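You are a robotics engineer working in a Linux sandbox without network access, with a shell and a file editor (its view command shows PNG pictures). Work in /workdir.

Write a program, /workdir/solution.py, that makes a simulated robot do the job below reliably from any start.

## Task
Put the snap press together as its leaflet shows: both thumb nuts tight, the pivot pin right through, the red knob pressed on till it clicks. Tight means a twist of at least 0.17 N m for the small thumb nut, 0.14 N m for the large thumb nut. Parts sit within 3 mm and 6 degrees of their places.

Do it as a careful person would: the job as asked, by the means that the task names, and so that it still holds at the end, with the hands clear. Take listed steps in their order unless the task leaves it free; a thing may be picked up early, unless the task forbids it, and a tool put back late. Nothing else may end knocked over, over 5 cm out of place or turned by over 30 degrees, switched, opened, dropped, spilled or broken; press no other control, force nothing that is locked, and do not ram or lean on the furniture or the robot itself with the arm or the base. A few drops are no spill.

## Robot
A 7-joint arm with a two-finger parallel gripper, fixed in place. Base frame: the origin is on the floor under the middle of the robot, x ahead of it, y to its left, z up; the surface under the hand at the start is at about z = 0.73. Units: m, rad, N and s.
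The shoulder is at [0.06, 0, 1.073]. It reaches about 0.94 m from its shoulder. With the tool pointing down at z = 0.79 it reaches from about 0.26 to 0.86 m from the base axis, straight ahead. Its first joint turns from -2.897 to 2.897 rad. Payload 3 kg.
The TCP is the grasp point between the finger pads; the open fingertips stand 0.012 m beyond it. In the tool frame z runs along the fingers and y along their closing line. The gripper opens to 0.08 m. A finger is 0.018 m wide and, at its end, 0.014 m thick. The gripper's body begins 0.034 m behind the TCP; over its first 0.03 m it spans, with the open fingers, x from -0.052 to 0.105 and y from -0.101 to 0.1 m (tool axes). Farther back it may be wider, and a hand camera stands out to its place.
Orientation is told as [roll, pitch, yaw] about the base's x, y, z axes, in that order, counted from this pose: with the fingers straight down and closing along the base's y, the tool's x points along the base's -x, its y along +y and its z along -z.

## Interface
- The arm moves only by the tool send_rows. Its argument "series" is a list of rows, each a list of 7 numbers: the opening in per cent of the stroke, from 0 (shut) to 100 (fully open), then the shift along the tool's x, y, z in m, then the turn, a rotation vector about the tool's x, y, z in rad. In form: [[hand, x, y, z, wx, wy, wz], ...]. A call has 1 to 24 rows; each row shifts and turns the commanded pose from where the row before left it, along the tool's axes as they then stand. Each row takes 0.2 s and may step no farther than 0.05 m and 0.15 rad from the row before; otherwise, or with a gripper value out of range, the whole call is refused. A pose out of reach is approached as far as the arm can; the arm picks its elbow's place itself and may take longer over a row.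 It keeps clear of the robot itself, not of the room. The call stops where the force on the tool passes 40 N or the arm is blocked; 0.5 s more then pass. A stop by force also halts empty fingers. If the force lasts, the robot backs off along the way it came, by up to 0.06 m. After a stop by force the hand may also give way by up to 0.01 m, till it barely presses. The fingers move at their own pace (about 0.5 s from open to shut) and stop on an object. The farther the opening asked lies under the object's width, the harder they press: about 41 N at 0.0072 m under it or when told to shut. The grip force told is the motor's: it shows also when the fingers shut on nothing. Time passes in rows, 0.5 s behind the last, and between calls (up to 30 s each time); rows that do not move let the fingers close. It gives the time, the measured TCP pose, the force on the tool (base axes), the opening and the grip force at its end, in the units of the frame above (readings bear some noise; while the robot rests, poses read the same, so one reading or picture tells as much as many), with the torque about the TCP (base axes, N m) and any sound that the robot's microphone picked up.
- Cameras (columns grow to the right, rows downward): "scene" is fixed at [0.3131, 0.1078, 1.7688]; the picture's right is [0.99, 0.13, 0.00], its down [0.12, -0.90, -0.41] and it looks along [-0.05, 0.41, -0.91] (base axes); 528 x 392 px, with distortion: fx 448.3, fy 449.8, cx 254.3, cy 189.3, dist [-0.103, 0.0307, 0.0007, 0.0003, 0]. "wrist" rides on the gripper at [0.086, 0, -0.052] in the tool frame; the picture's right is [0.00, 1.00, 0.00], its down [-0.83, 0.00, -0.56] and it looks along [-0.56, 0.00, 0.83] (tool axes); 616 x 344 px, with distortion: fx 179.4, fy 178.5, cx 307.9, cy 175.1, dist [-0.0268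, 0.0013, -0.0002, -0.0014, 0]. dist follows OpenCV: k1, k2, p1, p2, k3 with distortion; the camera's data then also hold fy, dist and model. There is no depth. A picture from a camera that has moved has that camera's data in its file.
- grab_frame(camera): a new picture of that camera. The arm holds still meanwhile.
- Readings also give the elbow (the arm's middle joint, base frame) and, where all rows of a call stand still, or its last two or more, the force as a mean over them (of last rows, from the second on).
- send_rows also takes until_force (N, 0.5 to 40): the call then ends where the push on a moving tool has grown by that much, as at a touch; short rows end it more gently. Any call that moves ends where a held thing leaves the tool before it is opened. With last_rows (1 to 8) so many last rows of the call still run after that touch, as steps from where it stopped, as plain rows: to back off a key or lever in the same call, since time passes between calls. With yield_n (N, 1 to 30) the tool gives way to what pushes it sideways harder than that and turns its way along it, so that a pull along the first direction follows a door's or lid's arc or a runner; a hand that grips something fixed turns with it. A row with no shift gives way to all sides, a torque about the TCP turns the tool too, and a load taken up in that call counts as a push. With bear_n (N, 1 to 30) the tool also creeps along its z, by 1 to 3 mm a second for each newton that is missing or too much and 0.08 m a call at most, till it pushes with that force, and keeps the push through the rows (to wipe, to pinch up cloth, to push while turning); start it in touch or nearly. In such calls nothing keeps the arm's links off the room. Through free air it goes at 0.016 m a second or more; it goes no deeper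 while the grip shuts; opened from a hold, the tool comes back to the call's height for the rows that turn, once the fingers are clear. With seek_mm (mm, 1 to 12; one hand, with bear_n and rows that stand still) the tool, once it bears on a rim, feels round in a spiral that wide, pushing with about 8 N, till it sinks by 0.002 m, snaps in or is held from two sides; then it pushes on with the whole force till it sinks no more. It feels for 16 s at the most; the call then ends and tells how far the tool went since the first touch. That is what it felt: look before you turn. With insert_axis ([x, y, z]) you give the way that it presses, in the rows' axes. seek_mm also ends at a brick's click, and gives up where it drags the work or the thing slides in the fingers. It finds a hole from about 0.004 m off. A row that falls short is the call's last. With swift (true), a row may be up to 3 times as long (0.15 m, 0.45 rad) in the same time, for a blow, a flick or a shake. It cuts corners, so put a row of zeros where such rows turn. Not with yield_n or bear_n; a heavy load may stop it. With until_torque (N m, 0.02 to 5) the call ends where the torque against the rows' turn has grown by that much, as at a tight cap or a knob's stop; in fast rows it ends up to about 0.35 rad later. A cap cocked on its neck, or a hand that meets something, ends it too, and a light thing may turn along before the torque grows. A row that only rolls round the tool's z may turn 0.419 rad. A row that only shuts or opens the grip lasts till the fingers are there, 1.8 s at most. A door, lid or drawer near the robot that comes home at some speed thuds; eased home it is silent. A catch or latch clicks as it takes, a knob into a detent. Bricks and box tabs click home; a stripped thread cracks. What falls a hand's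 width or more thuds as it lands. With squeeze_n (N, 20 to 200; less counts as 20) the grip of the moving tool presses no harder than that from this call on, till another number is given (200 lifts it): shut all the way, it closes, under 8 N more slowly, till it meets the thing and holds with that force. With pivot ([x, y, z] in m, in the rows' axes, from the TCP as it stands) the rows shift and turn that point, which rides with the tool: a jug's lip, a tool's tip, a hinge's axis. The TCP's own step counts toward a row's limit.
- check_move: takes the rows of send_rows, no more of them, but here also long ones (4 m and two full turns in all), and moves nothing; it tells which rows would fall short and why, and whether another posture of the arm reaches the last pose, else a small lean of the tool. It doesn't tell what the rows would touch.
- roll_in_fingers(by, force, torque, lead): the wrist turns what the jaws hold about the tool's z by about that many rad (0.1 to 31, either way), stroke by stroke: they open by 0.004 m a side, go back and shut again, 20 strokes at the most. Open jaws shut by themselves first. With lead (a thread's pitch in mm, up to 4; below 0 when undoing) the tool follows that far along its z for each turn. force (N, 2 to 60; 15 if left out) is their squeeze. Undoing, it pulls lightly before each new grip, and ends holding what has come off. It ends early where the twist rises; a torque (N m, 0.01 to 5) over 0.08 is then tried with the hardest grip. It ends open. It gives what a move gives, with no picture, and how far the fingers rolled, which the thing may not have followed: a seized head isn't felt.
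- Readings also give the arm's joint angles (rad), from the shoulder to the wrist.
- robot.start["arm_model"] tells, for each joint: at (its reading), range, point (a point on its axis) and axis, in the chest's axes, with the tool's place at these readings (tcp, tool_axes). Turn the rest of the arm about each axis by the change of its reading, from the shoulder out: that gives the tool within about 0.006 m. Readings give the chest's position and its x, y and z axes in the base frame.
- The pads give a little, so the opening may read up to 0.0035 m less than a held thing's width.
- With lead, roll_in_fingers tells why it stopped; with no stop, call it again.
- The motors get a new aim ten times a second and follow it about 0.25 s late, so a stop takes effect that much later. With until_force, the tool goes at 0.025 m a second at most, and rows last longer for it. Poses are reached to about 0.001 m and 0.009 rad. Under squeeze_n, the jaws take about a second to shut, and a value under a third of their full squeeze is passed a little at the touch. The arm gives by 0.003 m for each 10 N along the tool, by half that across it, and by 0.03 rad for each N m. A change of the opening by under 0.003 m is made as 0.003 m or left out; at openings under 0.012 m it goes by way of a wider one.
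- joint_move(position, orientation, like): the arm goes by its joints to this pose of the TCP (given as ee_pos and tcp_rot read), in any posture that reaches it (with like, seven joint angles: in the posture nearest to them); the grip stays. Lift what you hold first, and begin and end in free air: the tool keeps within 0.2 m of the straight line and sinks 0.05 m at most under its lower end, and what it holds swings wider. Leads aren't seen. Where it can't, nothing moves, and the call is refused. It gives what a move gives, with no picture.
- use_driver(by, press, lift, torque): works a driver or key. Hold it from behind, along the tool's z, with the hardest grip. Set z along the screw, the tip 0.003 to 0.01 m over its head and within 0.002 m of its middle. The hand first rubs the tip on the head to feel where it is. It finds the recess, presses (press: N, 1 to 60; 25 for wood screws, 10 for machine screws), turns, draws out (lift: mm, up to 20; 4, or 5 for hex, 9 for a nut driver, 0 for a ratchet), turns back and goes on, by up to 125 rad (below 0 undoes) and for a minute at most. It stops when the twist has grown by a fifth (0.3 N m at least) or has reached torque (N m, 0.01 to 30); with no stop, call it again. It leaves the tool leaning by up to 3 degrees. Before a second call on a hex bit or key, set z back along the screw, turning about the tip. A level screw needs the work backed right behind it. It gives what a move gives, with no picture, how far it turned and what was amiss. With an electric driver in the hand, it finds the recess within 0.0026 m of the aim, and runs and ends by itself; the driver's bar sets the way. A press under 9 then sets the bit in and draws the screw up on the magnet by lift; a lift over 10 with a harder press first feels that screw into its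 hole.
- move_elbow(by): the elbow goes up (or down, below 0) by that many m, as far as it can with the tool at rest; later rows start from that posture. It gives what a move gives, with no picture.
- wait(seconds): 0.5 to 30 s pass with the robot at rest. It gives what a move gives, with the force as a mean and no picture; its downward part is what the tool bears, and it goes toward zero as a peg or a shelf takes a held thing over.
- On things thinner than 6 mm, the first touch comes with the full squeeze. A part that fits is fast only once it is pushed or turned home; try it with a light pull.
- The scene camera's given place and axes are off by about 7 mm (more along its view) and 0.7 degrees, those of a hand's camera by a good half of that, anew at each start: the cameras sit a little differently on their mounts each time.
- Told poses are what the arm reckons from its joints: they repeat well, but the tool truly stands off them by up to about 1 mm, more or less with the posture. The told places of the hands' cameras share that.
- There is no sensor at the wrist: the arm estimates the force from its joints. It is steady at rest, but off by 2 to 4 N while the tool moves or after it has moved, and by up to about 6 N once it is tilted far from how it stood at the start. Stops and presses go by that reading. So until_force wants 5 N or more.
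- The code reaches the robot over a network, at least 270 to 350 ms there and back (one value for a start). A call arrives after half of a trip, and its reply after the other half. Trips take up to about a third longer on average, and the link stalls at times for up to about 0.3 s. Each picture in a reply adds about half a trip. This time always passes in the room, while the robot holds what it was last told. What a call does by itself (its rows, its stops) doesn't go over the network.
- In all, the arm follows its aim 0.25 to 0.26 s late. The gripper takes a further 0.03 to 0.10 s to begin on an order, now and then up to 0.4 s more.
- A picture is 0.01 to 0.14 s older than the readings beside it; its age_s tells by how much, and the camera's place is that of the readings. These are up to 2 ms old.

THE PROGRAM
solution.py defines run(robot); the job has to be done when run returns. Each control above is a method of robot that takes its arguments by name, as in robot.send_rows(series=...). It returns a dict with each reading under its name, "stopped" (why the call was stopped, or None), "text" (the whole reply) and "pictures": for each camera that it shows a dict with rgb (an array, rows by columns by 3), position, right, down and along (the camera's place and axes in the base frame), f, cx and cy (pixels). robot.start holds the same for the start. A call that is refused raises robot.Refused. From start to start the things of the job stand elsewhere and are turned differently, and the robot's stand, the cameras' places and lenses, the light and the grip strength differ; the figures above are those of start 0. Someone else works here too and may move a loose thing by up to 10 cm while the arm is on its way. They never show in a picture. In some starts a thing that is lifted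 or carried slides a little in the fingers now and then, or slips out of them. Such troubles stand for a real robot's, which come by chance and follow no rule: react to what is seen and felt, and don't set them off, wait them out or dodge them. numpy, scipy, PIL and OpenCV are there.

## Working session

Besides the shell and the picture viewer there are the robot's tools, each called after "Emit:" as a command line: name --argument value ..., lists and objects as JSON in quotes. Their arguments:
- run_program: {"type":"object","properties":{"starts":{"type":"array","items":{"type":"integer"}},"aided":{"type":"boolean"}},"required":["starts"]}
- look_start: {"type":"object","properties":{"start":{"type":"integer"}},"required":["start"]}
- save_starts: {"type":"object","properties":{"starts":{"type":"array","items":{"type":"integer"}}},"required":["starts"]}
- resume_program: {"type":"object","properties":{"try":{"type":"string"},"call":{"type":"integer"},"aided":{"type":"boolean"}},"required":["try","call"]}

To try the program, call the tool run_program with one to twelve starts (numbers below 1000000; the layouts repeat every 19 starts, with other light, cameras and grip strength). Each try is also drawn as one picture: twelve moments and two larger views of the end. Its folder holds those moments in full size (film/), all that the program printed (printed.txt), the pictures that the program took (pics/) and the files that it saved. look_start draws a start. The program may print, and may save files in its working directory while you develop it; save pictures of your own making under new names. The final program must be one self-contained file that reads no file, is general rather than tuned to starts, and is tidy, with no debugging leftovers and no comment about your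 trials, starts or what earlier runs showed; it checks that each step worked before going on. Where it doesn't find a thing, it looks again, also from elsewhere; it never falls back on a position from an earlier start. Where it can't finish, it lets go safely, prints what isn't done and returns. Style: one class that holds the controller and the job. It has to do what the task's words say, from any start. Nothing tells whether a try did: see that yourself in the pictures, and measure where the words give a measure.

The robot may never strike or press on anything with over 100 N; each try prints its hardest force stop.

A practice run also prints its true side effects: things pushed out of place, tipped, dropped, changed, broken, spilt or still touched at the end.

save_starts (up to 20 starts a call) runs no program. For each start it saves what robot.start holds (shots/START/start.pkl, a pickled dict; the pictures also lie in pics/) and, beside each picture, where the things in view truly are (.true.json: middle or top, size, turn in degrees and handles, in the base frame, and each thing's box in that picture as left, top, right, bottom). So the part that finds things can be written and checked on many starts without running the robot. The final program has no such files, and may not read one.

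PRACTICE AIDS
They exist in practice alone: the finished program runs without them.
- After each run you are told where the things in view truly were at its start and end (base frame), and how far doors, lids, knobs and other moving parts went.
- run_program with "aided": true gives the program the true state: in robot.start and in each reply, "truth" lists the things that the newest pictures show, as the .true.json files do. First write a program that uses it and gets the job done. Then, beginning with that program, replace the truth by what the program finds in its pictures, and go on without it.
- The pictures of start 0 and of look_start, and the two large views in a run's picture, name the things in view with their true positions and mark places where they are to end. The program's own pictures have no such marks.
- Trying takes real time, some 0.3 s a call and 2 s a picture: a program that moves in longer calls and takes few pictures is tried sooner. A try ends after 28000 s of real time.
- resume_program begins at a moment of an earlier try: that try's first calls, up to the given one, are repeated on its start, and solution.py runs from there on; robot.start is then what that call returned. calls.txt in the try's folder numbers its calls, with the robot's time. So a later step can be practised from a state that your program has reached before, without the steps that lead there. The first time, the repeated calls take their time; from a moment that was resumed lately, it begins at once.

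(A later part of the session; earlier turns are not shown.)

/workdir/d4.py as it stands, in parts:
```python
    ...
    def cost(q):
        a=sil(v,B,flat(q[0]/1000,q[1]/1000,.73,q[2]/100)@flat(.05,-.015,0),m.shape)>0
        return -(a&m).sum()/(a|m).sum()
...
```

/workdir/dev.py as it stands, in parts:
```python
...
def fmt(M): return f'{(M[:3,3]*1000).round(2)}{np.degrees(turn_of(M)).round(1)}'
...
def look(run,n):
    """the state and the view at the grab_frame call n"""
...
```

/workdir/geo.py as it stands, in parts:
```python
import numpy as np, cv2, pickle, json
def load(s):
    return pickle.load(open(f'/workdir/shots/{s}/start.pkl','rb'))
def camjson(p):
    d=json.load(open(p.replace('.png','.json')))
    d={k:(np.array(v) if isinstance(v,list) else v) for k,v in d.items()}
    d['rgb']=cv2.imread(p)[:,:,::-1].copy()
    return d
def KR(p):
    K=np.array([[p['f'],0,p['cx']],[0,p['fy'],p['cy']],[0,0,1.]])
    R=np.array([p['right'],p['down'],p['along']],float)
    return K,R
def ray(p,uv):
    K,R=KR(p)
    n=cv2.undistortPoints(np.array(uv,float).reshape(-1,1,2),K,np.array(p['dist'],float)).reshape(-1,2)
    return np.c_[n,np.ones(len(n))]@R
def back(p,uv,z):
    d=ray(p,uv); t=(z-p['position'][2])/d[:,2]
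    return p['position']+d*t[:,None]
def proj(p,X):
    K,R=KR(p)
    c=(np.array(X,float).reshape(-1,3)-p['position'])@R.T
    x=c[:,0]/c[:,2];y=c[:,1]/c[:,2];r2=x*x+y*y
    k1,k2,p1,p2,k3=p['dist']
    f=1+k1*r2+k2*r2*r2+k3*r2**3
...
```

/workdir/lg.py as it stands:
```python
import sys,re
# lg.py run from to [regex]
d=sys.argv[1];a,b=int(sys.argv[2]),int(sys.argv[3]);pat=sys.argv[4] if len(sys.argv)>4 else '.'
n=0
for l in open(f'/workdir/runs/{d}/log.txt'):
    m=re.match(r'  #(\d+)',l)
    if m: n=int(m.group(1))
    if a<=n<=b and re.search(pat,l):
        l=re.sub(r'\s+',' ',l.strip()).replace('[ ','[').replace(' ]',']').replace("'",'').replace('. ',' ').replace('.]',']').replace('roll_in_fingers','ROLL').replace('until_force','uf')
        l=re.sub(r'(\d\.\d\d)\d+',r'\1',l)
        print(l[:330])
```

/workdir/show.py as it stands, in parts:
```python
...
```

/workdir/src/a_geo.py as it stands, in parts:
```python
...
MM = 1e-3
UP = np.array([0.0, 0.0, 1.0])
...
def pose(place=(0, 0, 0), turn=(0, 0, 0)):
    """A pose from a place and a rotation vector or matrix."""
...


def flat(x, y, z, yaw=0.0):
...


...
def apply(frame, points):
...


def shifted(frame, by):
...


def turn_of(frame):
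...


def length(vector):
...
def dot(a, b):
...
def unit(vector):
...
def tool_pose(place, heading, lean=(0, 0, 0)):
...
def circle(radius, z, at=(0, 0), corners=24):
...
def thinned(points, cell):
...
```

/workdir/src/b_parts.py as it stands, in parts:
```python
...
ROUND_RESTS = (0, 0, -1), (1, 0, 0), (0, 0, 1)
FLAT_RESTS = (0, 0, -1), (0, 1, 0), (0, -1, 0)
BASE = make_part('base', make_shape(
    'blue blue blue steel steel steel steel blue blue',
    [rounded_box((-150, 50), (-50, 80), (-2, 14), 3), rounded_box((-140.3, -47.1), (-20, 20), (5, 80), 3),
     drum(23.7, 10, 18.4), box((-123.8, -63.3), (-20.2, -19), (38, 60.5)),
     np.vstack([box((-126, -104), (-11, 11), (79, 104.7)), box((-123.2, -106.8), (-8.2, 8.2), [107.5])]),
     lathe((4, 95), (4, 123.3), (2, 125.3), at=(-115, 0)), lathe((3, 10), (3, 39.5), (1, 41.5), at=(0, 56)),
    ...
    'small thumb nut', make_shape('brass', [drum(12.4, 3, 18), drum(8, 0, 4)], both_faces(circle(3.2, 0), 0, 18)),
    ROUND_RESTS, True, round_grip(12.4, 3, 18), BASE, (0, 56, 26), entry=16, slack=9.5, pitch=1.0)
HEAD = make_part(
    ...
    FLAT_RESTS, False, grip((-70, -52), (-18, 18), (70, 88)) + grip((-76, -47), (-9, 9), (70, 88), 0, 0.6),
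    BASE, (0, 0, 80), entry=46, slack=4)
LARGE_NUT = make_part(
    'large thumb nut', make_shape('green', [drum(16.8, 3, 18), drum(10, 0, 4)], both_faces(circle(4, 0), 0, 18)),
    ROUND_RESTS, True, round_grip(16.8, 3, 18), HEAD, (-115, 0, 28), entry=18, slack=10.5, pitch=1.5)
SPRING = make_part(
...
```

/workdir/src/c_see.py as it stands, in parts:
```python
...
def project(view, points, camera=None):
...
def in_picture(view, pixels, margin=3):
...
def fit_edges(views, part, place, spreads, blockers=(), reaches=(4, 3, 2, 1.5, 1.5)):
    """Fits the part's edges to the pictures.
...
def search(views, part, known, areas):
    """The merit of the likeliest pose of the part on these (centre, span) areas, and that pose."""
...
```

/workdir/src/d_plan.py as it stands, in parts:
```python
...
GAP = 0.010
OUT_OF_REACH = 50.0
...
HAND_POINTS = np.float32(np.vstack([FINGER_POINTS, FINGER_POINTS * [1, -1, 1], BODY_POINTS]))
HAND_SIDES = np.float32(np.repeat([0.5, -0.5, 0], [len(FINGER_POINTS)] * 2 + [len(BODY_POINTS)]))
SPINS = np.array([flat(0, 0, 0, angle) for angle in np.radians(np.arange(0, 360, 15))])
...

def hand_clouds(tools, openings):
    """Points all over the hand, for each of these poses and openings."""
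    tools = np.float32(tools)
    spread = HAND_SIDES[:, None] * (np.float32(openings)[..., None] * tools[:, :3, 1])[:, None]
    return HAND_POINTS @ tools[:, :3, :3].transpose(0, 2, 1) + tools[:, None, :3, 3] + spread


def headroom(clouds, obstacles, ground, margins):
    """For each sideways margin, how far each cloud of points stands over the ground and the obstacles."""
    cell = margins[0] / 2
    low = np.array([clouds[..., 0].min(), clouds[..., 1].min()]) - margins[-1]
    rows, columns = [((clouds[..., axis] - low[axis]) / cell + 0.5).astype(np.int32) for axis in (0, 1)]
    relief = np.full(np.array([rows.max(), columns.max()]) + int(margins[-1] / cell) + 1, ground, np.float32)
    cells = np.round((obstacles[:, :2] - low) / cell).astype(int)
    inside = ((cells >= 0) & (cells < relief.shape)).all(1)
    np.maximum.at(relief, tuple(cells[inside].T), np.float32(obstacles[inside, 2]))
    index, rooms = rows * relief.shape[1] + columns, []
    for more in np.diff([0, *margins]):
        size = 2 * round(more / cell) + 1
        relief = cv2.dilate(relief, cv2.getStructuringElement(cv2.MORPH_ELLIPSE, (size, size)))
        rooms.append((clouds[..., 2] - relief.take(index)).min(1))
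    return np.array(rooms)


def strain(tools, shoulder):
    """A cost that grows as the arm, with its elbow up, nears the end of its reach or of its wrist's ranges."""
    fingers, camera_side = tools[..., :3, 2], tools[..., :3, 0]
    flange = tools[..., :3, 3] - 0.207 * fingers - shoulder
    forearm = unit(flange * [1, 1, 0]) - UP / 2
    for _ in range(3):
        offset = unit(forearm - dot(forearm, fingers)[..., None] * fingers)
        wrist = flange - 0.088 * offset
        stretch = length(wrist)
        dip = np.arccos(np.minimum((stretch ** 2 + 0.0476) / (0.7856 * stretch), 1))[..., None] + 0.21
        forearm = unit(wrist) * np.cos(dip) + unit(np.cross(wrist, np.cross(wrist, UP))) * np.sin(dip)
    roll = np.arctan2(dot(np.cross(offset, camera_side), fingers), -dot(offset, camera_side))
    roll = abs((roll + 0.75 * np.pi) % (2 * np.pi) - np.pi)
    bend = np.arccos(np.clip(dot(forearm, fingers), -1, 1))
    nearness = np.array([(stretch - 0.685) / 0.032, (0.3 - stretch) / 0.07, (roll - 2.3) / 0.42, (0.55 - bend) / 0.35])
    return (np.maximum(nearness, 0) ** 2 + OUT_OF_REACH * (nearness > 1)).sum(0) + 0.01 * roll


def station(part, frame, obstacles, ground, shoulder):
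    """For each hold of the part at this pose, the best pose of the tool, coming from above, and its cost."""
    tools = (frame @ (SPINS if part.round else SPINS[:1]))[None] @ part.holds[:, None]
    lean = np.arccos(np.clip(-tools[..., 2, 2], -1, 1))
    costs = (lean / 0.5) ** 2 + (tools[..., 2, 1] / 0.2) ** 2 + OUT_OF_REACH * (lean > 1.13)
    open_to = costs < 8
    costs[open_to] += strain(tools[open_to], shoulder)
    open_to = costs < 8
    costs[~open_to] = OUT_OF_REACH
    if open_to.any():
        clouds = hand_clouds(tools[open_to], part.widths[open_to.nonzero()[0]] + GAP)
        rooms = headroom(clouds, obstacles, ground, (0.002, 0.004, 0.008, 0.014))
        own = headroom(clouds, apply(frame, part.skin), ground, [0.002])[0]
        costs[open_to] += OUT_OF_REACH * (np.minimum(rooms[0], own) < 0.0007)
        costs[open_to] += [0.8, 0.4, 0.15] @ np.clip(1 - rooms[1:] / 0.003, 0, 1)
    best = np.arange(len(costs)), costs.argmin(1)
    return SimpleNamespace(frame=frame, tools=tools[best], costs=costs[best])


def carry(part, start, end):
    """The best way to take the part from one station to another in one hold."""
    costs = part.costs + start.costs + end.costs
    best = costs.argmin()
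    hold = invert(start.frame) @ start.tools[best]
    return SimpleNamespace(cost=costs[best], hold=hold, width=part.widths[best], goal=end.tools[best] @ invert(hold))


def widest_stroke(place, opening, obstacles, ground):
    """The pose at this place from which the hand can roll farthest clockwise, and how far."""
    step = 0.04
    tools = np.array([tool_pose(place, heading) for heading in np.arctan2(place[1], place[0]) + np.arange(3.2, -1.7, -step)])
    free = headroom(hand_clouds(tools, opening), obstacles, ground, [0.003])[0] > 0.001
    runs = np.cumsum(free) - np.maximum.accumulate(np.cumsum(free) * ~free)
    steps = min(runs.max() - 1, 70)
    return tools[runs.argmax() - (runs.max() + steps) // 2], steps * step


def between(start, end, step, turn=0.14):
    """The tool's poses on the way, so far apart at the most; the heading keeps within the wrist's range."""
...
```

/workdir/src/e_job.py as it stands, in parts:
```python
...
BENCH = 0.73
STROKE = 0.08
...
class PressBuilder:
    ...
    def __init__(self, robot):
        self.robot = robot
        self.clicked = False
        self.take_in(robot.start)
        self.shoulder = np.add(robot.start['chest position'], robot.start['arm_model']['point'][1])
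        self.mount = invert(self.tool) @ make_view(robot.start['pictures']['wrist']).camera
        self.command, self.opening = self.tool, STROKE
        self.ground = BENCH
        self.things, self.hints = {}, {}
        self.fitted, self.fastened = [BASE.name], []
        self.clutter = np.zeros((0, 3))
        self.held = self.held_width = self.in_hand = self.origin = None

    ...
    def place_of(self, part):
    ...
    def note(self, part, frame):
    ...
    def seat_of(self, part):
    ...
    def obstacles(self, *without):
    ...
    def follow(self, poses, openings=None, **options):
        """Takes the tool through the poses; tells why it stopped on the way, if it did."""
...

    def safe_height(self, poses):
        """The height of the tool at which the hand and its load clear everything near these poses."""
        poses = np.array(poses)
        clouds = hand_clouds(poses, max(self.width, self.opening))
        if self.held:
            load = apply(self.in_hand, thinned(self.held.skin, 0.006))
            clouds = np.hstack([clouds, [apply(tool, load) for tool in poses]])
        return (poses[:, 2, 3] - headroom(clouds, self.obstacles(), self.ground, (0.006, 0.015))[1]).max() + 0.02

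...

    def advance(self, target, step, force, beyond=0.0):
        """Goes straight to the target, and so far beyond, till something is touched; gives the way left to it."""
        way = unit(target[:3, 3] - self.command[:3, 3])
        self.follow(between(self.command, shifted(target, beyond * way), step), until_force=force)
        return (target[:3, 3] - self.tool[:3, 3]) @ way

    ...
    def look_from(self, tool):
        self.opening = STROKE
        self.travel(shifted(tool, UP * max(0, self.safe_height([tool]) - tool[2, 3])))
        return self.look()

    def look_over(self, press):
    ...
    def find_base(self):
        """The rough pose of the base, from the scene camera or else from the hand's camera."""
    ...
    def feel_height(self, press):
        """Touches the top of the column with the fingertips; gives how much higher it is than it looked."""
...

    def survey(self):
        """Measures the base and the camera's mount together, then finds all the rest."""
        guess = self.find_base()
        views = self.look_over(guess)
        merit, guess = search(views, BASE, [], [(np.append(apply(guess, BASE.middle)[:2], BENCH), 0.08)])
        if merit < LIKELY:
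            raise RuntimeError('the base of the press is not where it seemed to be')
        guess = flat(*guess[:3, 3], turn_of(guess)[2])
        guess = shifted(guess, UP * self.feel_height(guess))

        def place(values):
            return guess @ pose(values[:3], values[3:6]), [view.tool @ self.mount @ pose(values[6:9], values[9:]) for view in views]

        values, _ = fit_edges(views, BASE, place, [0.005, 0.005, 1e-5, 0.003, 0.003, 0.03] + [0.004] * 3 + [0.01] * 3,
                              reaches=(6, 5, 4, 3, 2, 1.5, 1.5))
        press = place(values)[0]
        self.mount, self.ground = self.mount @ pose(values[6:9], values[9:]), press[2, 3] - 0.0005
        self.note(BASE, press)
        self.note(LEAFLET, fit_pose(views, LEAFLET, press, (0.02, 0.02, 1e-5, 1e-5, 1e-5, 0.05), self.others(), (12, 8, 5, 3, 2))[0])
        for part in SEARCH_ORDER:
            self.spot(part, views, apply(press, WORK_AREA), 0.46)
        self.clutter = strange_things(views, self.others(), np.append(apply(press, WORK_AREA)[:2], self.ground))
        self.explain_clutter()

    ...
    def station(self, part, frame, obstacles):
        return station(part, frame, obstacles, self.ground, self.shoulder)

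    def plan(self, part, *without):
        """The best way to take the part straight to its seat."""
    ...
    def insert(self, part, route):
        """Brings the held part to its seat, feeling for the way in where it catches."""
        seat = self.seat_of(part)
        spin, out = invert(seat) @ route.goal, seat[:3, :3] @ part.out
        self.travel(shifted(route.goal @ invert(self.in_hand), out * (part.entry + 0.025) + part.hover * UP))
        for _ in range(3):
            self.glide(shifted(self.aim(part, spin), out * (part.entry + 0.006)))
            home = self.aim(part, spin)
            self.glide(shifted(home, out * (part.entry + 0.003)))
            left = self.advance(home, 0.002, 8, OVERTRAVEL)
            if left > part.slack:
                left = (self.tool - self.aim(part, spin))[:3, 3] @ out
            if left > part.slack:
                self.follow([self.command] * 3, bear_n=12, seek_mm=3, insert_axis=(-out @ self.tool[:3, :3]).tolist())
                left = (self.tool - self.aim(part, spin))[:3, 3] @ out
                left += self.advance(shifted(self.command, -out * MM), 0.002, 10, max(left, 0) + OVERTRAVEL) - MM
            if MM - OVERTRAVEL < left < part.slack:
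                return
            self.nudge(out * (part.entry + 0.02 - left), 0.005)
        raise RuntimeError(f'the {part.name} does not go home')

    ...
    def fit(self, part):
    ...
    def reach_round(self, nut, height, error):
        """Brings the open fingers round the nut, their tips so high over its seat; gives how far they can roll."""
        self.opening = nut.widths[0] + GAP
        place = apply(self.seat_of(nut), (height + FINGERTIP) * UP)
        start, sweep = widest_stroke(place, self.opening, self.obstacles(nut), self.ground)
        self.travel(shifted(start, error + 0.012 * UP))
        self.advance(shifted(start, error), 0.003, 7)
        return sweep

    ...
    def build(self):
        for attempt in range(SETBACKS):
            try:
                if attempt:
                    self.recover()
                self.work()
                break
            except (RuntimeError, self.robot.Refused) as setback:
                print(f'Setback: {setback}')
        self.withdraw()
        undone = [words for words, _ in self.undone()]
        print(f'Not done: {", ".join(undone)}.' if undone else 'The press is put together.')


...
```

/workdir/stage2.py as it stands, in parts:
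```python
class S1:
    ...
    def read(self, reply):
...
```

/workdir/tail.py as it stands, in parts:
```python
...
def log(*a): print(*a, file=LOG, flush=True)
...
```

```bash
cd /workdir && for s in 21 23; do n=$(grep "== fit press lever" runs/017_start$s/log.txt | head -1 | awk '{print $NF}'); python3 lg.py 017_start$s $((n+13)) $((n+44)) | sed 's/; the commanded.*//' | grep -v "register\|colour" | cut -c1-135 | awk '/== fit pivot/{s=1} s&&/refit pivot/{s=0} !s'; done; n=$(grep "== fit palm" runs/017_start21/log.txt | head -1 | awk '{print $NF}'); python3 lg.py 017_start21 $((n+17)) $((n+44)) | cut -c1-135
```

```text
#434 t1010 2 p=[27.5 0.64 164.94] F=[-0.2 -0.4 -2.7] Tz=0.05 w=13.9/44
refit press lever s=0.88 d=[0.08 -0 -0.09] r=[-0 0 -0] -> [-31.15 1.45 149.74][-0 1.7 -0.6] 0.3s
fit press head s=0.57 d(tool)=[0.1 0.22 0.87] r=[0 0.1 0] -> [0.91 0.23 79.29][-0.1 0 -0.2]
#437 t1013 1 p=[24.9 0.24 164.83] F=[0.3 -0.2 -2.6] Tz=0.08 w=13.9/44
#438 t1017 16 {uf: 8} p=[-2.9 -0.05 165.59] F=[2.3 0.3 -3.1] Tz=-0.01 w=13.9/44 stopped in row 16: TOUCH
advance -> -2.2
#439 t1018 1 p=[-2.8 -0.15 165.49] F=[2.2 0.3 -2.9] Tz=0.00 w=13.9/44
#440 t1020 5 {uf: 5} p=[-1.79 0.05 162.6] F=[1.9 -1.2 -1.2] Tz=-0.01 w=13.9/44 stopped in row 5: TOUCH
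advance -> 1.0
#441 t1022 3 p=[-1.99 0.15 162.7] F=[0.2 -0.1 -0.3] Tz=-0.02 w=23.8/0
#442 t1024 3 p=[-2.04 0.08 197.7] F=[1.4 0.1 -0.3] Tz=0.00 w=23.8/0
refit press lever s=0.78 d=[0.63 0.02 -1] r=[-0 -0.2 0.1] -> [-58.36 0.14 145.9][-0.1 1.5 -0.1] 0.3s
inspect -> 0.7
refit pivot pin s=0.64 d=[0.07 0.32 0.07] r=[-0 -0 -0] -> [-59.96 -86.94 158.03][-69.3 69 69.4] 0.2s
fit press head s=0.61 d(tool)=[2.36 0.13 -0.79] r=[-0.2 0.1 -0.6] -> [0.86 -1.86 80.46][-0.1 0.1 0.4]
#459 t1060 2 p=[-58.32 -83.13 164.29] F=[-0.9 0.2 -0.3] Tz=-0.10 w=18.7/44
refit pivot pin s=0.73 MOVED from 0.58 d=[0.78 -0.05 -0.45] r=[-0 -0.6 -0] -> [-58.72 -70.56 157.46][-69.2 69.2 69.5] 0.2s
fit press head s=0.62 d(tool)=[-0.02 -0.45 -0.31] r=[-0.1 0 0.7] -> [1.34 -0.65 80.27][-0.1 0.2 -0.8]
#462 t1063 1 p=[-58.92 -76.33 164.68] F=[-0.1 -0.3 -1.6] Tz=0.04 w=18.7/43
#463 t1069 24 {uf: 8} p=[-58.41 -31.33 164.24] F=[-0.5 -4.5 0.9] Tz=-0.01 w=18.7/44
#464 t1070 3 {uf: 8} p=[-58.61 -31.13 163.94] F=[-0.3 -4.1 -0.4] Tz=-0.04 w=18.7/44 stopped in row 3: TOUCH
advance -> 1.5
#364 t860 2 p=[28.56 0.38 164.27] F=[2.5 -0.2 -2.5] Tz=-0.10 w=13.9/38
refit press lever s=0.84 d=[0.03 0.01 0] r=[-0 -0.1 0] -> [-30.3 0.18 150.33][-0 2 0.3] 0.2s
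fit press head s=0.77 d(tool)=[-0.05 -0.39 -0.1] r=[-0 0 -0] -> [0.3 0.57 79.67][-0 0.1 0.3]
#367 t863 1 p=[24.18 0.52 164.08] F=[2.4 -0 -3.5] Tz=-0.01 w=13.9/38
#368 t867 16 {uf: 8} p=[-1.56 0.35 165.6] F=[1.7 -0.8 -2.6] Tz=-0.03 w=13.9/37 stopped in row 16: TOUCH
advance -> -0.0
#369 t868 1 p=[-1.42 0.35 165.1] F=[1.6 -0.1 -2] Tz=-0.04 w=13.9/38
#370 t871 5 {uf: 5} p=[-0.5 0.13 161.8] F=[2.9 -0.6 -1.2] Tz=0.00 w=13.9/38 stopped in row 5: TOUCH
advance -> 0.2
#371 t872 3 p=[-1.28 0.63 162.3] F=[1.6 -0.4 0.4] Tz=-0.10 w=23.7/0
#372 t874 3 p=[-1.32 0.17 196.8] F=[0.9 0.1 -0.8] Tz=-0.10 w=23.7/0
refit press lever s=0.83 d=[0.31 0.03 -0.36] r=[-0.9 -0.4 -0.1] -> [-59.19 -0.16 145.69][-0.9 1.3 0.2] 0.3s
inspect -> 0.4
refit pivot pin s=0.74 d=[0.05 -0.11 -0.18] r=[0 0 0] -> [-59.41 -86.66 157.32][-69.5 69.3 69.7] 0.2s
fit press head s=0.57 d(tool)=[1.31 -0.59 0.23] r=[-0.2 0 0.2] -> [0.81 -1.33 79.15][-0 0.2 0.1]
#387 t899 2 p=[-58.46 -81.33 158.65] F=[1 -2.3 -0.1] Tz=0.00 w=18.5/38
refit pivot pin s=0.78 d=[0.06 0.02 -0.03] r=[0 0 0] -> [-58.57 -68.55 156.02][-69.1 69.6 69.3] 0.3s
fit press head s=0.48 d(tool)=[0.13 -1 0.2] r=[-0.2 -0 1] -> [1.18 -1 79.13][0 0.3 -0.7]
#390 t902 1 p=[-58.11 -76.87 158.44] F=[0.7 -1.1 -0.2] Tz=0.01 w=18.5/38
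#391 t908 24 {uf: 8} p=[-58.24 -30.7 158.89] F=[-2.2 -6.2 1.5] Tz=0.10 w=18.5/38
#392 t909 3 {uf: 8} p=[-58.24 -30.13 159.19] F=[0 -5.2 2.2] Tz=-0.03 w=18.5/38 stopped in row 3: TOUCH
advance -> -0.0
#393 t912 3 p=[-58.02 -30.63 158.99] F=[0.3 -0.6 -0.3] Tz=-0.04 w=28.6/0
#394 t913 3 p=[-57.99 -29.46 193.19] F=[-0.1 -0.1 -1] Tz=-0.08 w=28.6/0
refit pivot pin s=0.90 MOVED from 0.66 d=[-1.09 -1.32 -2.01] r=[-0 0.9 -0] -> [-58.16 -20.09 157.92][-70 70.1 69.2] 0.2s
inspect -> 2.0
== push_through state 396
#489 t1117 1 p=[90.66 -0.75 197.83] F=[1.5 0.8 0.4] Tz=0.03 w=32.1/44
#490 t1120 10 {uf: 8} p=[90.78 0.03 182.13] F=[2 0.7 6.5] Tz=0.09 w=32.1/44
advance -> -2.4
== press_on state 490
#491 t1121 3 p=[90.78 0.43 181.62] F=[1.7 0.4 8.9] Tz=0.08 w=32.1/44
#492 t1123 3 p=[90.98 0.53 181.13] F=[1.8 1.1 12.7] Tz=0.02 w=32.1/44
#493 t1124 3 p=[91.28 0.63 180.03] F=[2.7 0 13.2] Tz=0.01 w=32.1/44 heard: snap
#494 t1126 4 p=[91.18 0.63 180.83] F=[0.6 0.9 4.6] Tz=0.04 w=32.1/44
#495 t1128 3 p=[91.18 0.63 179.63] F=[0.2 1.3 1.6] Tz=0.04 w=42.0/0
#496 t1129 3 p=[91.13 1.06 214.72] F=[0.4 0.1 -0.1] Tz=-0.10 w=42.0/0
register 0.88 [-0.6 0.7 -0.1]
refit palm knob s=0.82 d=[-0.73 -0.61 0.29] r=[-0 -0 -0] -> [91.05 0.17 162.35][1.9 0.6 149.6] 0.2s
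colour 0.99
inspect -> 0.3
#499 t1133 6 p=[90.42 0.33 299.12] F=[0.7 -0.1 0.8] Tz=0.04 w=42.0/0
== end state 499
```

```bash
cd /workdir && cat > t9.py <<'EOF'
exec(open('dev.py').read())
for s in range(19,29):
    run=f'017_start{s}'
    ns=sorted(int(f[-8:-4]) for f in glob.glob(f'runs/{run}/look_*.pkl'))[:10]
    me,v=look(run,ns[0]); m,F=search([v],BASE,[],[(np.array([0.4,0,BENCH]),0.85)])
    views=[look(run,n)[1] for n in ns[1:]]
    m2,G=search(views,BASE,[],[(np.append(apply(F,BASE.middle)[:2],BENCH),0.08)])
    out=f'{s} {m:.2f} {m2:.2f}'
    for g in (F,G):
        guess=flat(*g[:2,3],BENCH,turn_of(g)[2])
        def place(values): return guess @ pose(values[:3], values[3:6]), [view.tool @ me.mount @ pose(values[6:9], values[9:]) for view in views]
        t=time.time();val,sup=fit_edges(views,BASE,place,[0.01,0.01,1e-5,0.003,0.003,0.05]+[0.004]*3+[0.01]*3,reaches=(16,12,9,6,4,3,2,1.5,1.5))
        out+=f' | {sup:.2f} {fmt(place(val)[0])}'
    print(out,(val[6:]*1000).round(1),round(time.time()-t,1))
EOF
python3 t9.py
```

```text
19 2.18 1.79 | 0.84 [487.94 536.95 730.  ][ -0.   -0.  -45.1] | 0.84 [487.94 536.95 730.  ][ -0.   -0.  -45.1] [ 3.  -1.1 -3.1  2.   9.3  5.7] 0.7
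20 2.16 1.86 | 0.82 [675.03 -13.57 730.  ][  0.1   0.1 -89.9] | 0.82 [675.03 -13.57 730.  ][  0.1   0.1 -89.9] [-1.1  1.3 -4.3 -3.9 -3.9 -1.5] 0.7
21 2.30 1.65 | 0.81 [675.33 -64.77 730.  ][  0.1   0.  -90. ] | 0.81 [675.33 -64.77 730.  ][  0.1   0.  -90. ] [ 1.3  3.2  7.4 -5.4 -0.2  1.3] 0.7
22 2.16 1.63 | 0.86 [558.94 537.14 730.  ][  0.1   0.  -45.1] | 0.86 [558.94 537.14 730.  ][  0.1   0.  -45.1] [ 0.2  5.2 -4.9 -4.4  0.6 -8.8] 0.7
23 2.05 1.83 | 0.85 [629.74 466.81 730.  ][  0.1  -0.1 -45.1] | 0.85 [629.74 466.81 730.  ][  0.1  -0.1 -45.1] [ 1.3  2.3  4.   2.1 -8.2 -7.8] 1.2
24 2.08 1.66 | 0.84 [674.87  34.79 730.  ][ -0.   0. -90.] | 0.84 [674.88  34.79 730.  ][ -0.   0. -90.] [-4.3  1.6  3.5 -2.  -1.1 -2.3] 1.2
25 2.22 1.48 | 0.84 [522.35 501.97 730.  ][ -0.    0.1 -45. ] | 0.84 [522.35 501.97 730.  ][ -0.    0.1 -45. ] [ 3.8  7.4 -2.4  5.2  6.9 -6.1] 0.7
26 1.93 2.41 | 0.84 [488.56 537.83 730.  ][  0.2   0.  -45. ] | 0.84 [488.56 537.83 730.  ][  0.2   0.  -45. ] [-1.1 -1.2  0.9 -1.1 -0.8  4.5] 1.0
27 2.08 1.49 | 0.81 [725.22 -64.61 730.  ][  0.    0.1 -90. ] | 0.81 [725.22 -64.61 730.  ][  0.    0.1 -90. ] [ 0.7  7.1 -0.  -1.8  3.1 -0.7] 0.9
28 2.22 1.80 | 0.75 [675.29 -14.24 730.  ][  0.    0.1 -89.9] | 0.75 [675.29 -14.24 730.  ][  0.    0.1 -89.9] [ 0.2  2.5  2.3 -7.1 -2.1  1.1] 1.0
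```

```bash
cd /workdir && cat > ed.py <<'EOF'
def sub(path, a, b):
    path='/workdir/src/'+path; s=open(path).read(); assert s.count(a)==1, (path,s.count(a),a); open(path,'w').write(s.replace(a,b))
def block(path, start, end, new):
    """replace from the line that starts with `start` up to (not including) the one that starts with `end`"""
    path='/workdir/src/'+path; s=open(path).read(); i=s.index(start); j=s.index(end,i+1) if end else len(s); open(path,'w').write(s[:i]+new+s[j:])
EOF
python3 - <<'EOF'
exec(open('/workdir/ed.py').read())
block('d_plan.py','def hand_clouds','def headroom','''def posture(tools, shoulder):
    """With the elbow up: the wrist's centre, the forearm's direction and the way from the wrist to the tool's axis."""
    fingers = tools[..., :3, 2]
    flange = tools[..., :3, 3] - 0.207 * fingers - shoulder
    forearm = unit(flange * [1, 1, 0]) - UP / 2
    for _ in range(3):
        offset = unit(forearm - dot(forearm, fingers)[..., None] * fingers)
        wrist = flange - 0.088 * offset
        stretch = length(wrist)[..., None]
        dip = np.arccos(np.minimum((stretch ** 2 + 0.0476) / (0.7856 * stretch), 1)) + 0.21
        forearm = unit(wrist) * np.cos(dip) + unit(np.cross(wrist, np.cross(wrist, UP))) * np.sin(dip)
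    return wrist + shoulder, forearm, offset


def arm_clouds(tools, openings, shoulder):
    """Points all over the hand and under the wrist and the forearm, for each of these poses and openings."""
    tools = np.float32(tools)
    spread = HAND_SIDES[:, None] * (np.float32(openings)[..., None] * tools[:, :3, 1])[:, None]
    hand = HAND_POINTS @ tools[:, :3, :3].transpose(0, 2, 1) + tools[:, None, :3, 3] + spread
    wrist, forearm, offset = posture(tools, shoulder)
    hinge = np.cross(offset, tools[:, :3, 2])
    centres = [wrist + 0.05 * offset, wrist + 0.06 * hinge, wrist - 0.06 * hinge] + [wrist - by * forearm for by in (0, 0.08, 0.16)]
    return np.hstack([hand] + [np.float32(centre[:, None] + BOWL) for centre in centres])


''')
block('d_plan.py','def strain','def carry','''def strain(tools, shoulder):
    """A cost that grows as the arm nears the end of its reach or of its wrist's ranges."""
    fingers, camera_side = tools[..., :3, 2], tools[..., :3, 0]
    wrist, forearm, offset = posture(tools, shoulder)
    stretch = length(wrist - shoulder)
    roll = np.arctan2(dot(np.cross(offset, camera_side), fingers), -dot(offset, camera_side))
    roll = abs((roll + 0.75 * np.pi) % (2 * np.pi) - np.pi)
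    bend = np.arccos(np.clip(dot(forearm, fingers), -1, 1))
    nearness = np.array([(stretch - 0.685) / 0.032, (0.3 - stretch) / 0.07, (roll - 2.3) / 0.42, (0.55 - bend) / 0.35])
    return (np.maximum(nearness, 0) ** 2 + OUT_OF_REACH * (nearness > 1)).sum(0) + 0.01 * roll


def station(part, frame, obstacles, ground, shoulder, shunned=()):
    """For each hold of the part at this pose, the best pose of the tool, coming from above, and its cost.

    Poses like the shunned ones cost more.
    """
    tools = (frame @ (SPINS if part.round else SPINS[:1]))[None] @ part.holds[:, None]
    lean = np.arccos(np.clip(-tools[..., 2, 2], -1, 1))
    costs = (lean / 0.5) ** 2 + (tools[..., 2, 1] / 0.2) ** 2 + OUT_OF_REACH * (lean > 1.13)
    for other in shunned:
        costs += 2 * np.exp(-((tools - other)[..., :3, :] ** 2).sum(-2) @ [2, 2, 2, 400])
    open_to = costs < 8
    costs[open_to] += strain(tools[open_to], shoulder)
    open_to = costs < 8
    costs[~open_to] = OUT_OF_REACH
    if open_to.any():
        clouds = arm_clouds(tools[open_to], part.widths[open_to.nonzero()[0]] + GAP, shoulder)
        rooms = headroom(clouds, obstacles, ground, (0.002, 0.004, 0.008, 0.014))
        own = headroom(clouds, apply(frame, part.skin), ground, [0.002])[0]
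        costs[open_to] += OUT_OF_REACH * (np.minimum(rooms[0], own) < 0.0007)
        costs[open_to] += [0.8, 0.4, 0.15] @ np.clip(1 - rooms[1:] / 0.003, 0, 1)
    best = np.arange(len(costs)), costs.argmin(1)
    return SimpleNamespace(frame=frame, tools=tools[best], costs=costs[best])


''')
sub('d_plan.py',"SPINS =","BOWL = 0.06 * MM / MM * np.vstack([[-UP]] + [circle(np.sin(angle), -np.cos(angle), corners=corners) for angle, corners in ((0.45, 7), (0.9, 12), (1.4, 15))])\nSPINS =".replace(' * MM / MM',''))
sub('d_plan.py',"def widest_stroke(place, opening, obstacles, ground):","def widest_stroke(place, opening, obstacles, ground, shoulder):")
sub('d_plan.py',"hand_clouds(tools, opening), obstacles","arm_clouds(tools, opening, shoulder), obstacles")
E='e_job.py'
sub(E,"self.obstacles(nut), self.ground)","self.obstacles(nut), self.ground, self.shoulder)")
sub(E,"self.ground, self.shoulder)\n\n    def plan","self.ground, self.shoulder, self.shunned)\n\n    def plan")
sub(E,"self.fitted, self.fastened = [BASE.name], []","self.fitted, self.fastened, self.shunned = [BASE.name], [], []")
sub(E,"                print(f'Setback: {setback}')\n","                print(f'Setback: {setback}')\n                self.shunned.append(self.tool)\n")
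block(E,'    def safe_height','    def advance','''    def safe_heights(self, poses):
        """For each of these poses, the height of the tool at which the arm and its load clear all that is near."""
        poses = np.array(poses)
        clouds = arm_clouds(poses, max(self.width, self.opening), self.shoulder)
        if self.held:
            load = apply(self.in_hand, thinned(self.held.skin, 0.006))
            clouds = np.hstack([clouds, [apply(tool, load) for tool in poses]])
        return poses[:, 2, 3] - headroom(clouds, self.obstacles(), self.ground + 0.015, (0.006, 0.018))[1] + 0.02

    def travel(self, target):
        """Goes to the target in one low arch over all that stands on the way."""
        way = [self.command] + between(self.command, target, 0.02)
        heights = np.maximum(self.safe_heights(way), [tool[2, 3] for tool in way])
        heights = np.minimum(np.maximum.accumulate(heights), np.maximum.accumulate(heights[::-1])[::-1])
        heights = (heights - 0.025 * abs(np.subtract.outer(*[range(len(way))] * 2))).max(1)
        arch = [shifted(tool, UP * (height - tool[2, 3])) for tool, height in zip(way, heights)]
        stopped = self.follow(between(self.command, arch[0], 0.025) + arch + arch[-1:] + between(arch[-1], target, 0.025))
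        if stopped:
            raise RuntimeError(f'the way is blocked: {stopped}')

''')
sub(E,"max(0, self.safe_height([tool]) - tool[2, 3])","max(0, self.safe_heights([tool])[0] - tool[2, 3])")
block(E,'    def survey','        self.note(BASE','''    def measure_base(self, views, guess):
        """Fits the base, at the guess's height, and the camera's mount together; gives both and the support."""
        guess = flat(*guess[:3, 3], turn_of(guess)[2])

        def place(values):
            return guess @ pose(values[:3], values[3:6]), [view.tool @ self.mount @ pose(values[6:9], values[9:]) for view in views]

        values, support = fit_edges(views, BASE, place, [0.01, 0.01, 1e-5, 0.003, 0.003, 0.05] + [0.004] * 3 + [0.01] * 3,
                                    reaches=(16, 12, 9, 6, 4, 3, 2, 1.5, 1.5))
        return place(values)[0], self.mount @ pose(values[6:9], values[9:]), support

    def survey(self):
        """Measures the base and the camera's mount, then looks for all the rest."""
        guess = self.find_base()
        views = self.look_over(guess)
        _, other = search(views, BASE, [], [(np.append(apply(guess, BASE.middle)[:2], BENCH), 0.2)])
        press, _, support = max((self.measure_base(views, shifted(frame, UP * (BENCH - frame[2, 3])))
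                                 for frame in (guess, other) if frame is not None), key=lambda fit: fit[2])
        if support < 0.55:
            raise RuntimeError('the base of the press is not where it seemed to be')
        press, self.mount, _ = self.measure_base(views, shifted(press, UP * self.feel_height(press)))
        self.ground = press[2, 3] - 0.0005
''')
sub(E,'''                seat = self.seat_of(part)
                self.opening = STROKE
                self.travel(tool_pose(apply(seat, part.middle) + 0.05 * UP, turn_of(self.place_of(BASE))[2] + np.pi / 2))
''','''                self.look_from(tool_pose(apply(self.seat_of(part), part.middle) + 0.05 * UP, turn_of(self.place_of(BASE))[2] + np.pi / 2))
''')
P='b_parts.py'
sub(P,"entry=16, slack=9.5, pitch=1.0)","entry=16, slack=9.5, pitch=1.0,\n    play=THREADED)")
sub(P,"entry=18, slack=10.5, pitch=1.5)","entry=18, slack=10.5, pitch=1.5,\n    play=THREADED)")
sub(P,"entry=46, slack=4)","entry=46, slack=4, play=(0.0002, 0.0005, 0.0001, 0.001, 0.001, 0.008))")
sub(P,"FLAT_RESTS = ","THREADED = 0.0002, 0.0002, 0.003, 0.002, 0.002, 0.002\nFLAT_RESTS = ")
EOF
cat > t10.py <<'EOF'
exec(open('dev.py').read())
# explore the free search
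def depth_map(view, things):
    points = np.vstack([apply(frame, part.skin) for part, frame in things])
    pixels = project(view, points)
    seen = in_picture(view, pixels, 0)
    depth = np.full(view.image.shape[:2], 9, np.float32)
    np.minimum.at(depth, tuple(pixels[seen, ::-1].round().astype(int).T), np.float32(length(points[seen] - view.camera[:3, 3])))
    return cv2.erode(depth, np.ones((5, 5)))
for run in ('017_start19','017_start20','017_start26'):
    L=open(f'runs/{run}/log.txt').read()
    import re
    print(run,[m for m in re.findall(r'== find (.*) state (\d+)',L)][:6])
EOF
python3 t10.py; grep -A8 "== find press lever" runs/017_start26/log.txt | head -8 | cut -c1-140
```

```text
017_start19 [('press ram', '870'), ('press ram', '890'), ('press ram', '932'), ('press ram', '952'), ('press ram', '972'), ('press ram', '1017')]
017_start20 [('die holder', '36'), ('hem guide', '101'), ('small thumb nut', '162'), ('press ram', '588'), ('press ram', '647'), ('press ram', '706')]
017_start26 [('small thumb nut', '116'), ('press lever', '544'), ('press lever', '556'), ('press lever', '568'), ('press lever', '580'), ('press lever', '592')]
== find press lever state 544
  #545 t1340 24  p=[ -10.65 -186.51  234.67] F=[ 0.5  0.1 -0.7] Tz=0.02 w=80.1/0  
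  #546 t1342 5  p=[ -10.8  -187.11  139.37] F=[-0.8 -0.8  2. ] Tz=0.00 w=80.1/0  
  #549 t1349 20  p=[ -11.58 -186.75  140.27] F=[-0.2 -0.9  0.7] Tz=0.03 w=80.1/0  
  #552 t1356 20  p=[ -11.01 -186.61  140.07] F=[-1.2 -1.6  0.7] Tz=0.01 w=80.1/0  
    search press lever 2.46 [  75.05 -102.78    7.05][ -19.8 -117.2  116.3] 2.9s
== fit press lever state 554
 plan press lever: cost 50.01 w14 hold [58.  0. 17.] goal [-61.66   0.42 147.1 ][-0.   0.2  0.1] lean 0 heading 90 (0.1s)
```

```bash
cd /workdir && ls && wc -l src/*.py && cat mk.py && cat src/a_geo.py
```

```text
__pycache__
b.pkl
b2.pkl
bases.pkl
d2.py
d3.py
d4.py
d5.py
d6.py
d7.py
d8.py
dev.py
dims.py
ed.py
eng.py
ex.py
fit0.pkl
fit13.pkl
fit17.pkl
fit3.pkl
fit4.pkl
fit9.pkl
geo.py
lg.py
mk.py
mont.py
near9.pkl
o1.txt
o2.txt
pics
rect.py
runs
shots
show.py
sm.py
solution.py
src
src_old
stage1.py
stage2.py
start0
t1.py
t10.py
t2.py
t3.py
t4.py
t5.py
t6.py
t7.py
t8.py
t9.py
tail.py
tl.py
top.py
tq.py
tri.py
v
x1.py
x2.py
x3.py
x4.py
  162 src/a_geo.py
  127 src/b_parts.py
  288 src/c_see.py
  122 src/d_plan.py
  553 src/e_job.py
 1252 total
import sys,glob
# mk.py experiment.py [state.pkl]   |   mk.py final
s=''.join(open(f).read() for f in sorted(glob.glob('/workdir/src/*.py')))
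if sys.argv[1]!='final':
    s+=open('/workdir/tail.py').read()+'BLOB = %r\n'%(open(sys.argv[2],'rb').read() if len(sys.argv)>2 else None)+open(sys.argv[1]).read()
open('/workdir/solution.py','w').write(s);compile(s,'s','exec')
"""Puts the snap press together as its leaflet shows.

Lengths are in m, except in the drawings of the parts, which are in mm. A pose is a 4 x 4 matrix.
The press frame has its origin on the bench under the ring seat, x along the lever, y toward the
hem guide and z up.
"""
from itertools import islice, product
from types import SimpleNamespace

import cv2
import numpy as np
from scipy.spatial import ConvexHull, cKDTree
from scipy.spatial.transform import Rotation

MM = 1e-3
UP = np.array([0.0, 0.0, 1.0])
FINGERS_DOWN = np.diag([-1.0, 1.0, -1.0])


# ---------------------------------------------------------------- poses

def pose(place=(0, 0, 0), turn=(0, 0, 0)):
    """A pose from a place and a rotation vector or matrix."""
    out = np.eye(4)
    out[:3, :3] = turn if np.ndim(turn) == 2 else Rotation.from_rotvec(turn).as_matrix()
    out[:3, 3] = place
    return out


def flat(x, y, z, yaw=0.0):
    return pose((x, y, z), (0, 0, yaw))


def invert(frame):
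    return pose(-frame[:3, :3].T @ frame[:3, 3], frame[:3, :3].T)


def apply(frame, points):
    return np.asarray(points) @ frame[:3, :3].T + frame[:3, 3]


def shifted(frame, by):
    return pose(frame[:3, 3] + by, frame[:3, :3])


def turn_of(frame):
    return Rotation.from_matrix(frame[:3, :3]).as_rotvec()


def length(vector):
    return np.linalg.norm(vector, axis=-1)


def dot(a, b):
    return (a * b).sum(-1)


def unit(vector):
    return vector / (length(vector)[..., None] + 1e-12)


def tool_angles(tool):
    """The tool's lean (a level rotation vector) and its heading, within the wrist's range."""
    axis = np.cross(tool[:3, 2], UP)
    lean = unit(axis) * np.arctan2(length(axis), -tool[2, 2])
    level = pose(turn=-lean)[:3, :3] @ tool[:3, :3] @ FINGERS_DOWN
    bearing = np.arctan2(tool[1, 3], tool[0, 3])
    heading = np.arctan2(level[1, 0], level[0, 0])
    return lean, bearing + (heading - bearing + 0.75 * np.pi) % (2 * np.pi) - 0.75 * np.pi


def tool_pose(place, heading, lean=(0, 0, 0)):
    return pose(place, lean) @ flat(0, 0, 0, heading) @ pose(turn=FINGERS_DOWN)


# ---------------------------------------------------------------- shapes, drawn in mm

def box(xs, ys, zs):
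    return np.array([(x, y, z) for x in xs for y in ys for z in zs], float)


def rounded_box(xs, ys, zs, radius):
    corners = box(xs, ys, zs)
    outward = np.sign(corners - corners.mean(0))
    bulges = unit(box((0, 1), (0, 1), (0, 1))[1:])
    return np.vstack([corners + outward * radius * (bulge - 1) for bulge in bulges])


def circle(radius, z, at=(0, 0), corners=24):
    angles = np.arange(corners) * 2 * np.pi / corners
    return np.c_[at[0] + radius * np.cos(angles), at[1] + radius * np.sin(angles), np.full(corners, z)]


def lathe(*profile, at=(0, 0)):
    """A round solid from (radius, z) pairs."""
    return np.vstack([circle(radius, z, at) for radius, z in profile])


def rectangle(xs, ys, z):
    return box(xs, ys, [z])[[0, 1, 3, 2]]


def along_y(points):
    return points[:, [0, 2, 1]]


def thinned(points, cell):
    return points[np.unique((points / cell).round() @ [1, 1e4, 1e8], return_index=True)[1]]


def make_shape(coats, solids, rims=(), grain=2.0):
    """Convex solids with their colours, and the rims (loop, normal) of holes and marks on their faces.

    The shape holds the solids' planes and corners, a skin of points, and samples of all edges:
    point, tangent, the normals of the two faces, whether it is sharp, its solid and its length.
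    """
    planes, corners, edges, skin = [], [], [], []
    for owner, points in enumerate(solids):
        hull = ConvexHull(points)
        normals = hull.equations[:, :3]
        planes.append(np.unique(hull.equations.round(5), axis=0) * [1, 1, 1, MM])
        corners.append(points[hull.vertices] * MM)
        for i, triangle in enumerate(hull.simplices):
            a, b, c = points[triangle]
            steps = 1 + int(length(points[triangle] - [b, c, a]).max() / grain)
            u, v = np.array(np.tril_indices(steps + 1))[..., None] / steps
            skin.append(a + u * (b - a) + v * (c - b))
            for opposite, j in enumerate(hull.neighbors[i]):
                bend = normals[i] @ normals[j]
                if j > i and bend < 0.99999:
                    edges.append((*points[np.delete(triangle, opposite)], normals[i], normals[j], bend < 0.6, owner))
    for loop, normal in rims:
        edges += [(a, b, normal, normal, True, -1) for a, b in zip(loop, np.roll(loop, 1, 0))]
    samples = []
    for a, b, left, right, sharp, owner in edges:
        count = max(1, round(length(b - a) / 2))
        samples += [[*(a + share * (b - a)) * MM, *unit(b - a), *left, *right, sharp, owner, length(b - a) * MM / count]
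                    for share in (np.arange(count) + 0.5) / count]
    samples = np.array(samples)
    for owner, faces in enumerate(planes):
        outside = (samples[:, :3] @ faces[:, :3].T + faces[:, 3]).max(1) > 1e-4
        samples = samples[outside | np.isin(samples[:, 13], (owner, -1))]
    every = np.vstack(corners)
    return SimpleNamespace(
        coats=np.resize(coats.split(), len(solids)), planes=planes, corners=corners, edges=samples,
        skin=thinned(np.vstack(skin), grain) * MM, middle=(every.min(0) + every.max(0)) / 2,
        radius=length(np.ptp(every, axis=0)) / 2)


def hidden(shape, frame, eye, points):
    """Which of the points the shape hides from the eye."""
    eye, points = apply(invert(frame), eye), apply(invert(frame), points)
    out = np.zeros(len(points), bool)
    for faces, corners in zip(shape.planes, shape.corners):
        middle = corners.mean(0)
        near = length(np.cross(unit(points - eye), middle - eye)) < length(corners - middle).max()
        start = faces[:, :3] @ eye + faces[:, 3] + 1e-4
        end = points[near] @ faces[:, :3].T + faces[:, 3] + 1e-4
        cut = start / np.where(start == end, 1e-12, start - end)
        enters, leaves = np.where(start > end, cut, 0).max(1), np.where(start < end, cut, 1).min(1)
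        out[near] |= np.maximum(enters, 0) < np.minimum(leaves, 1)
    return out
```

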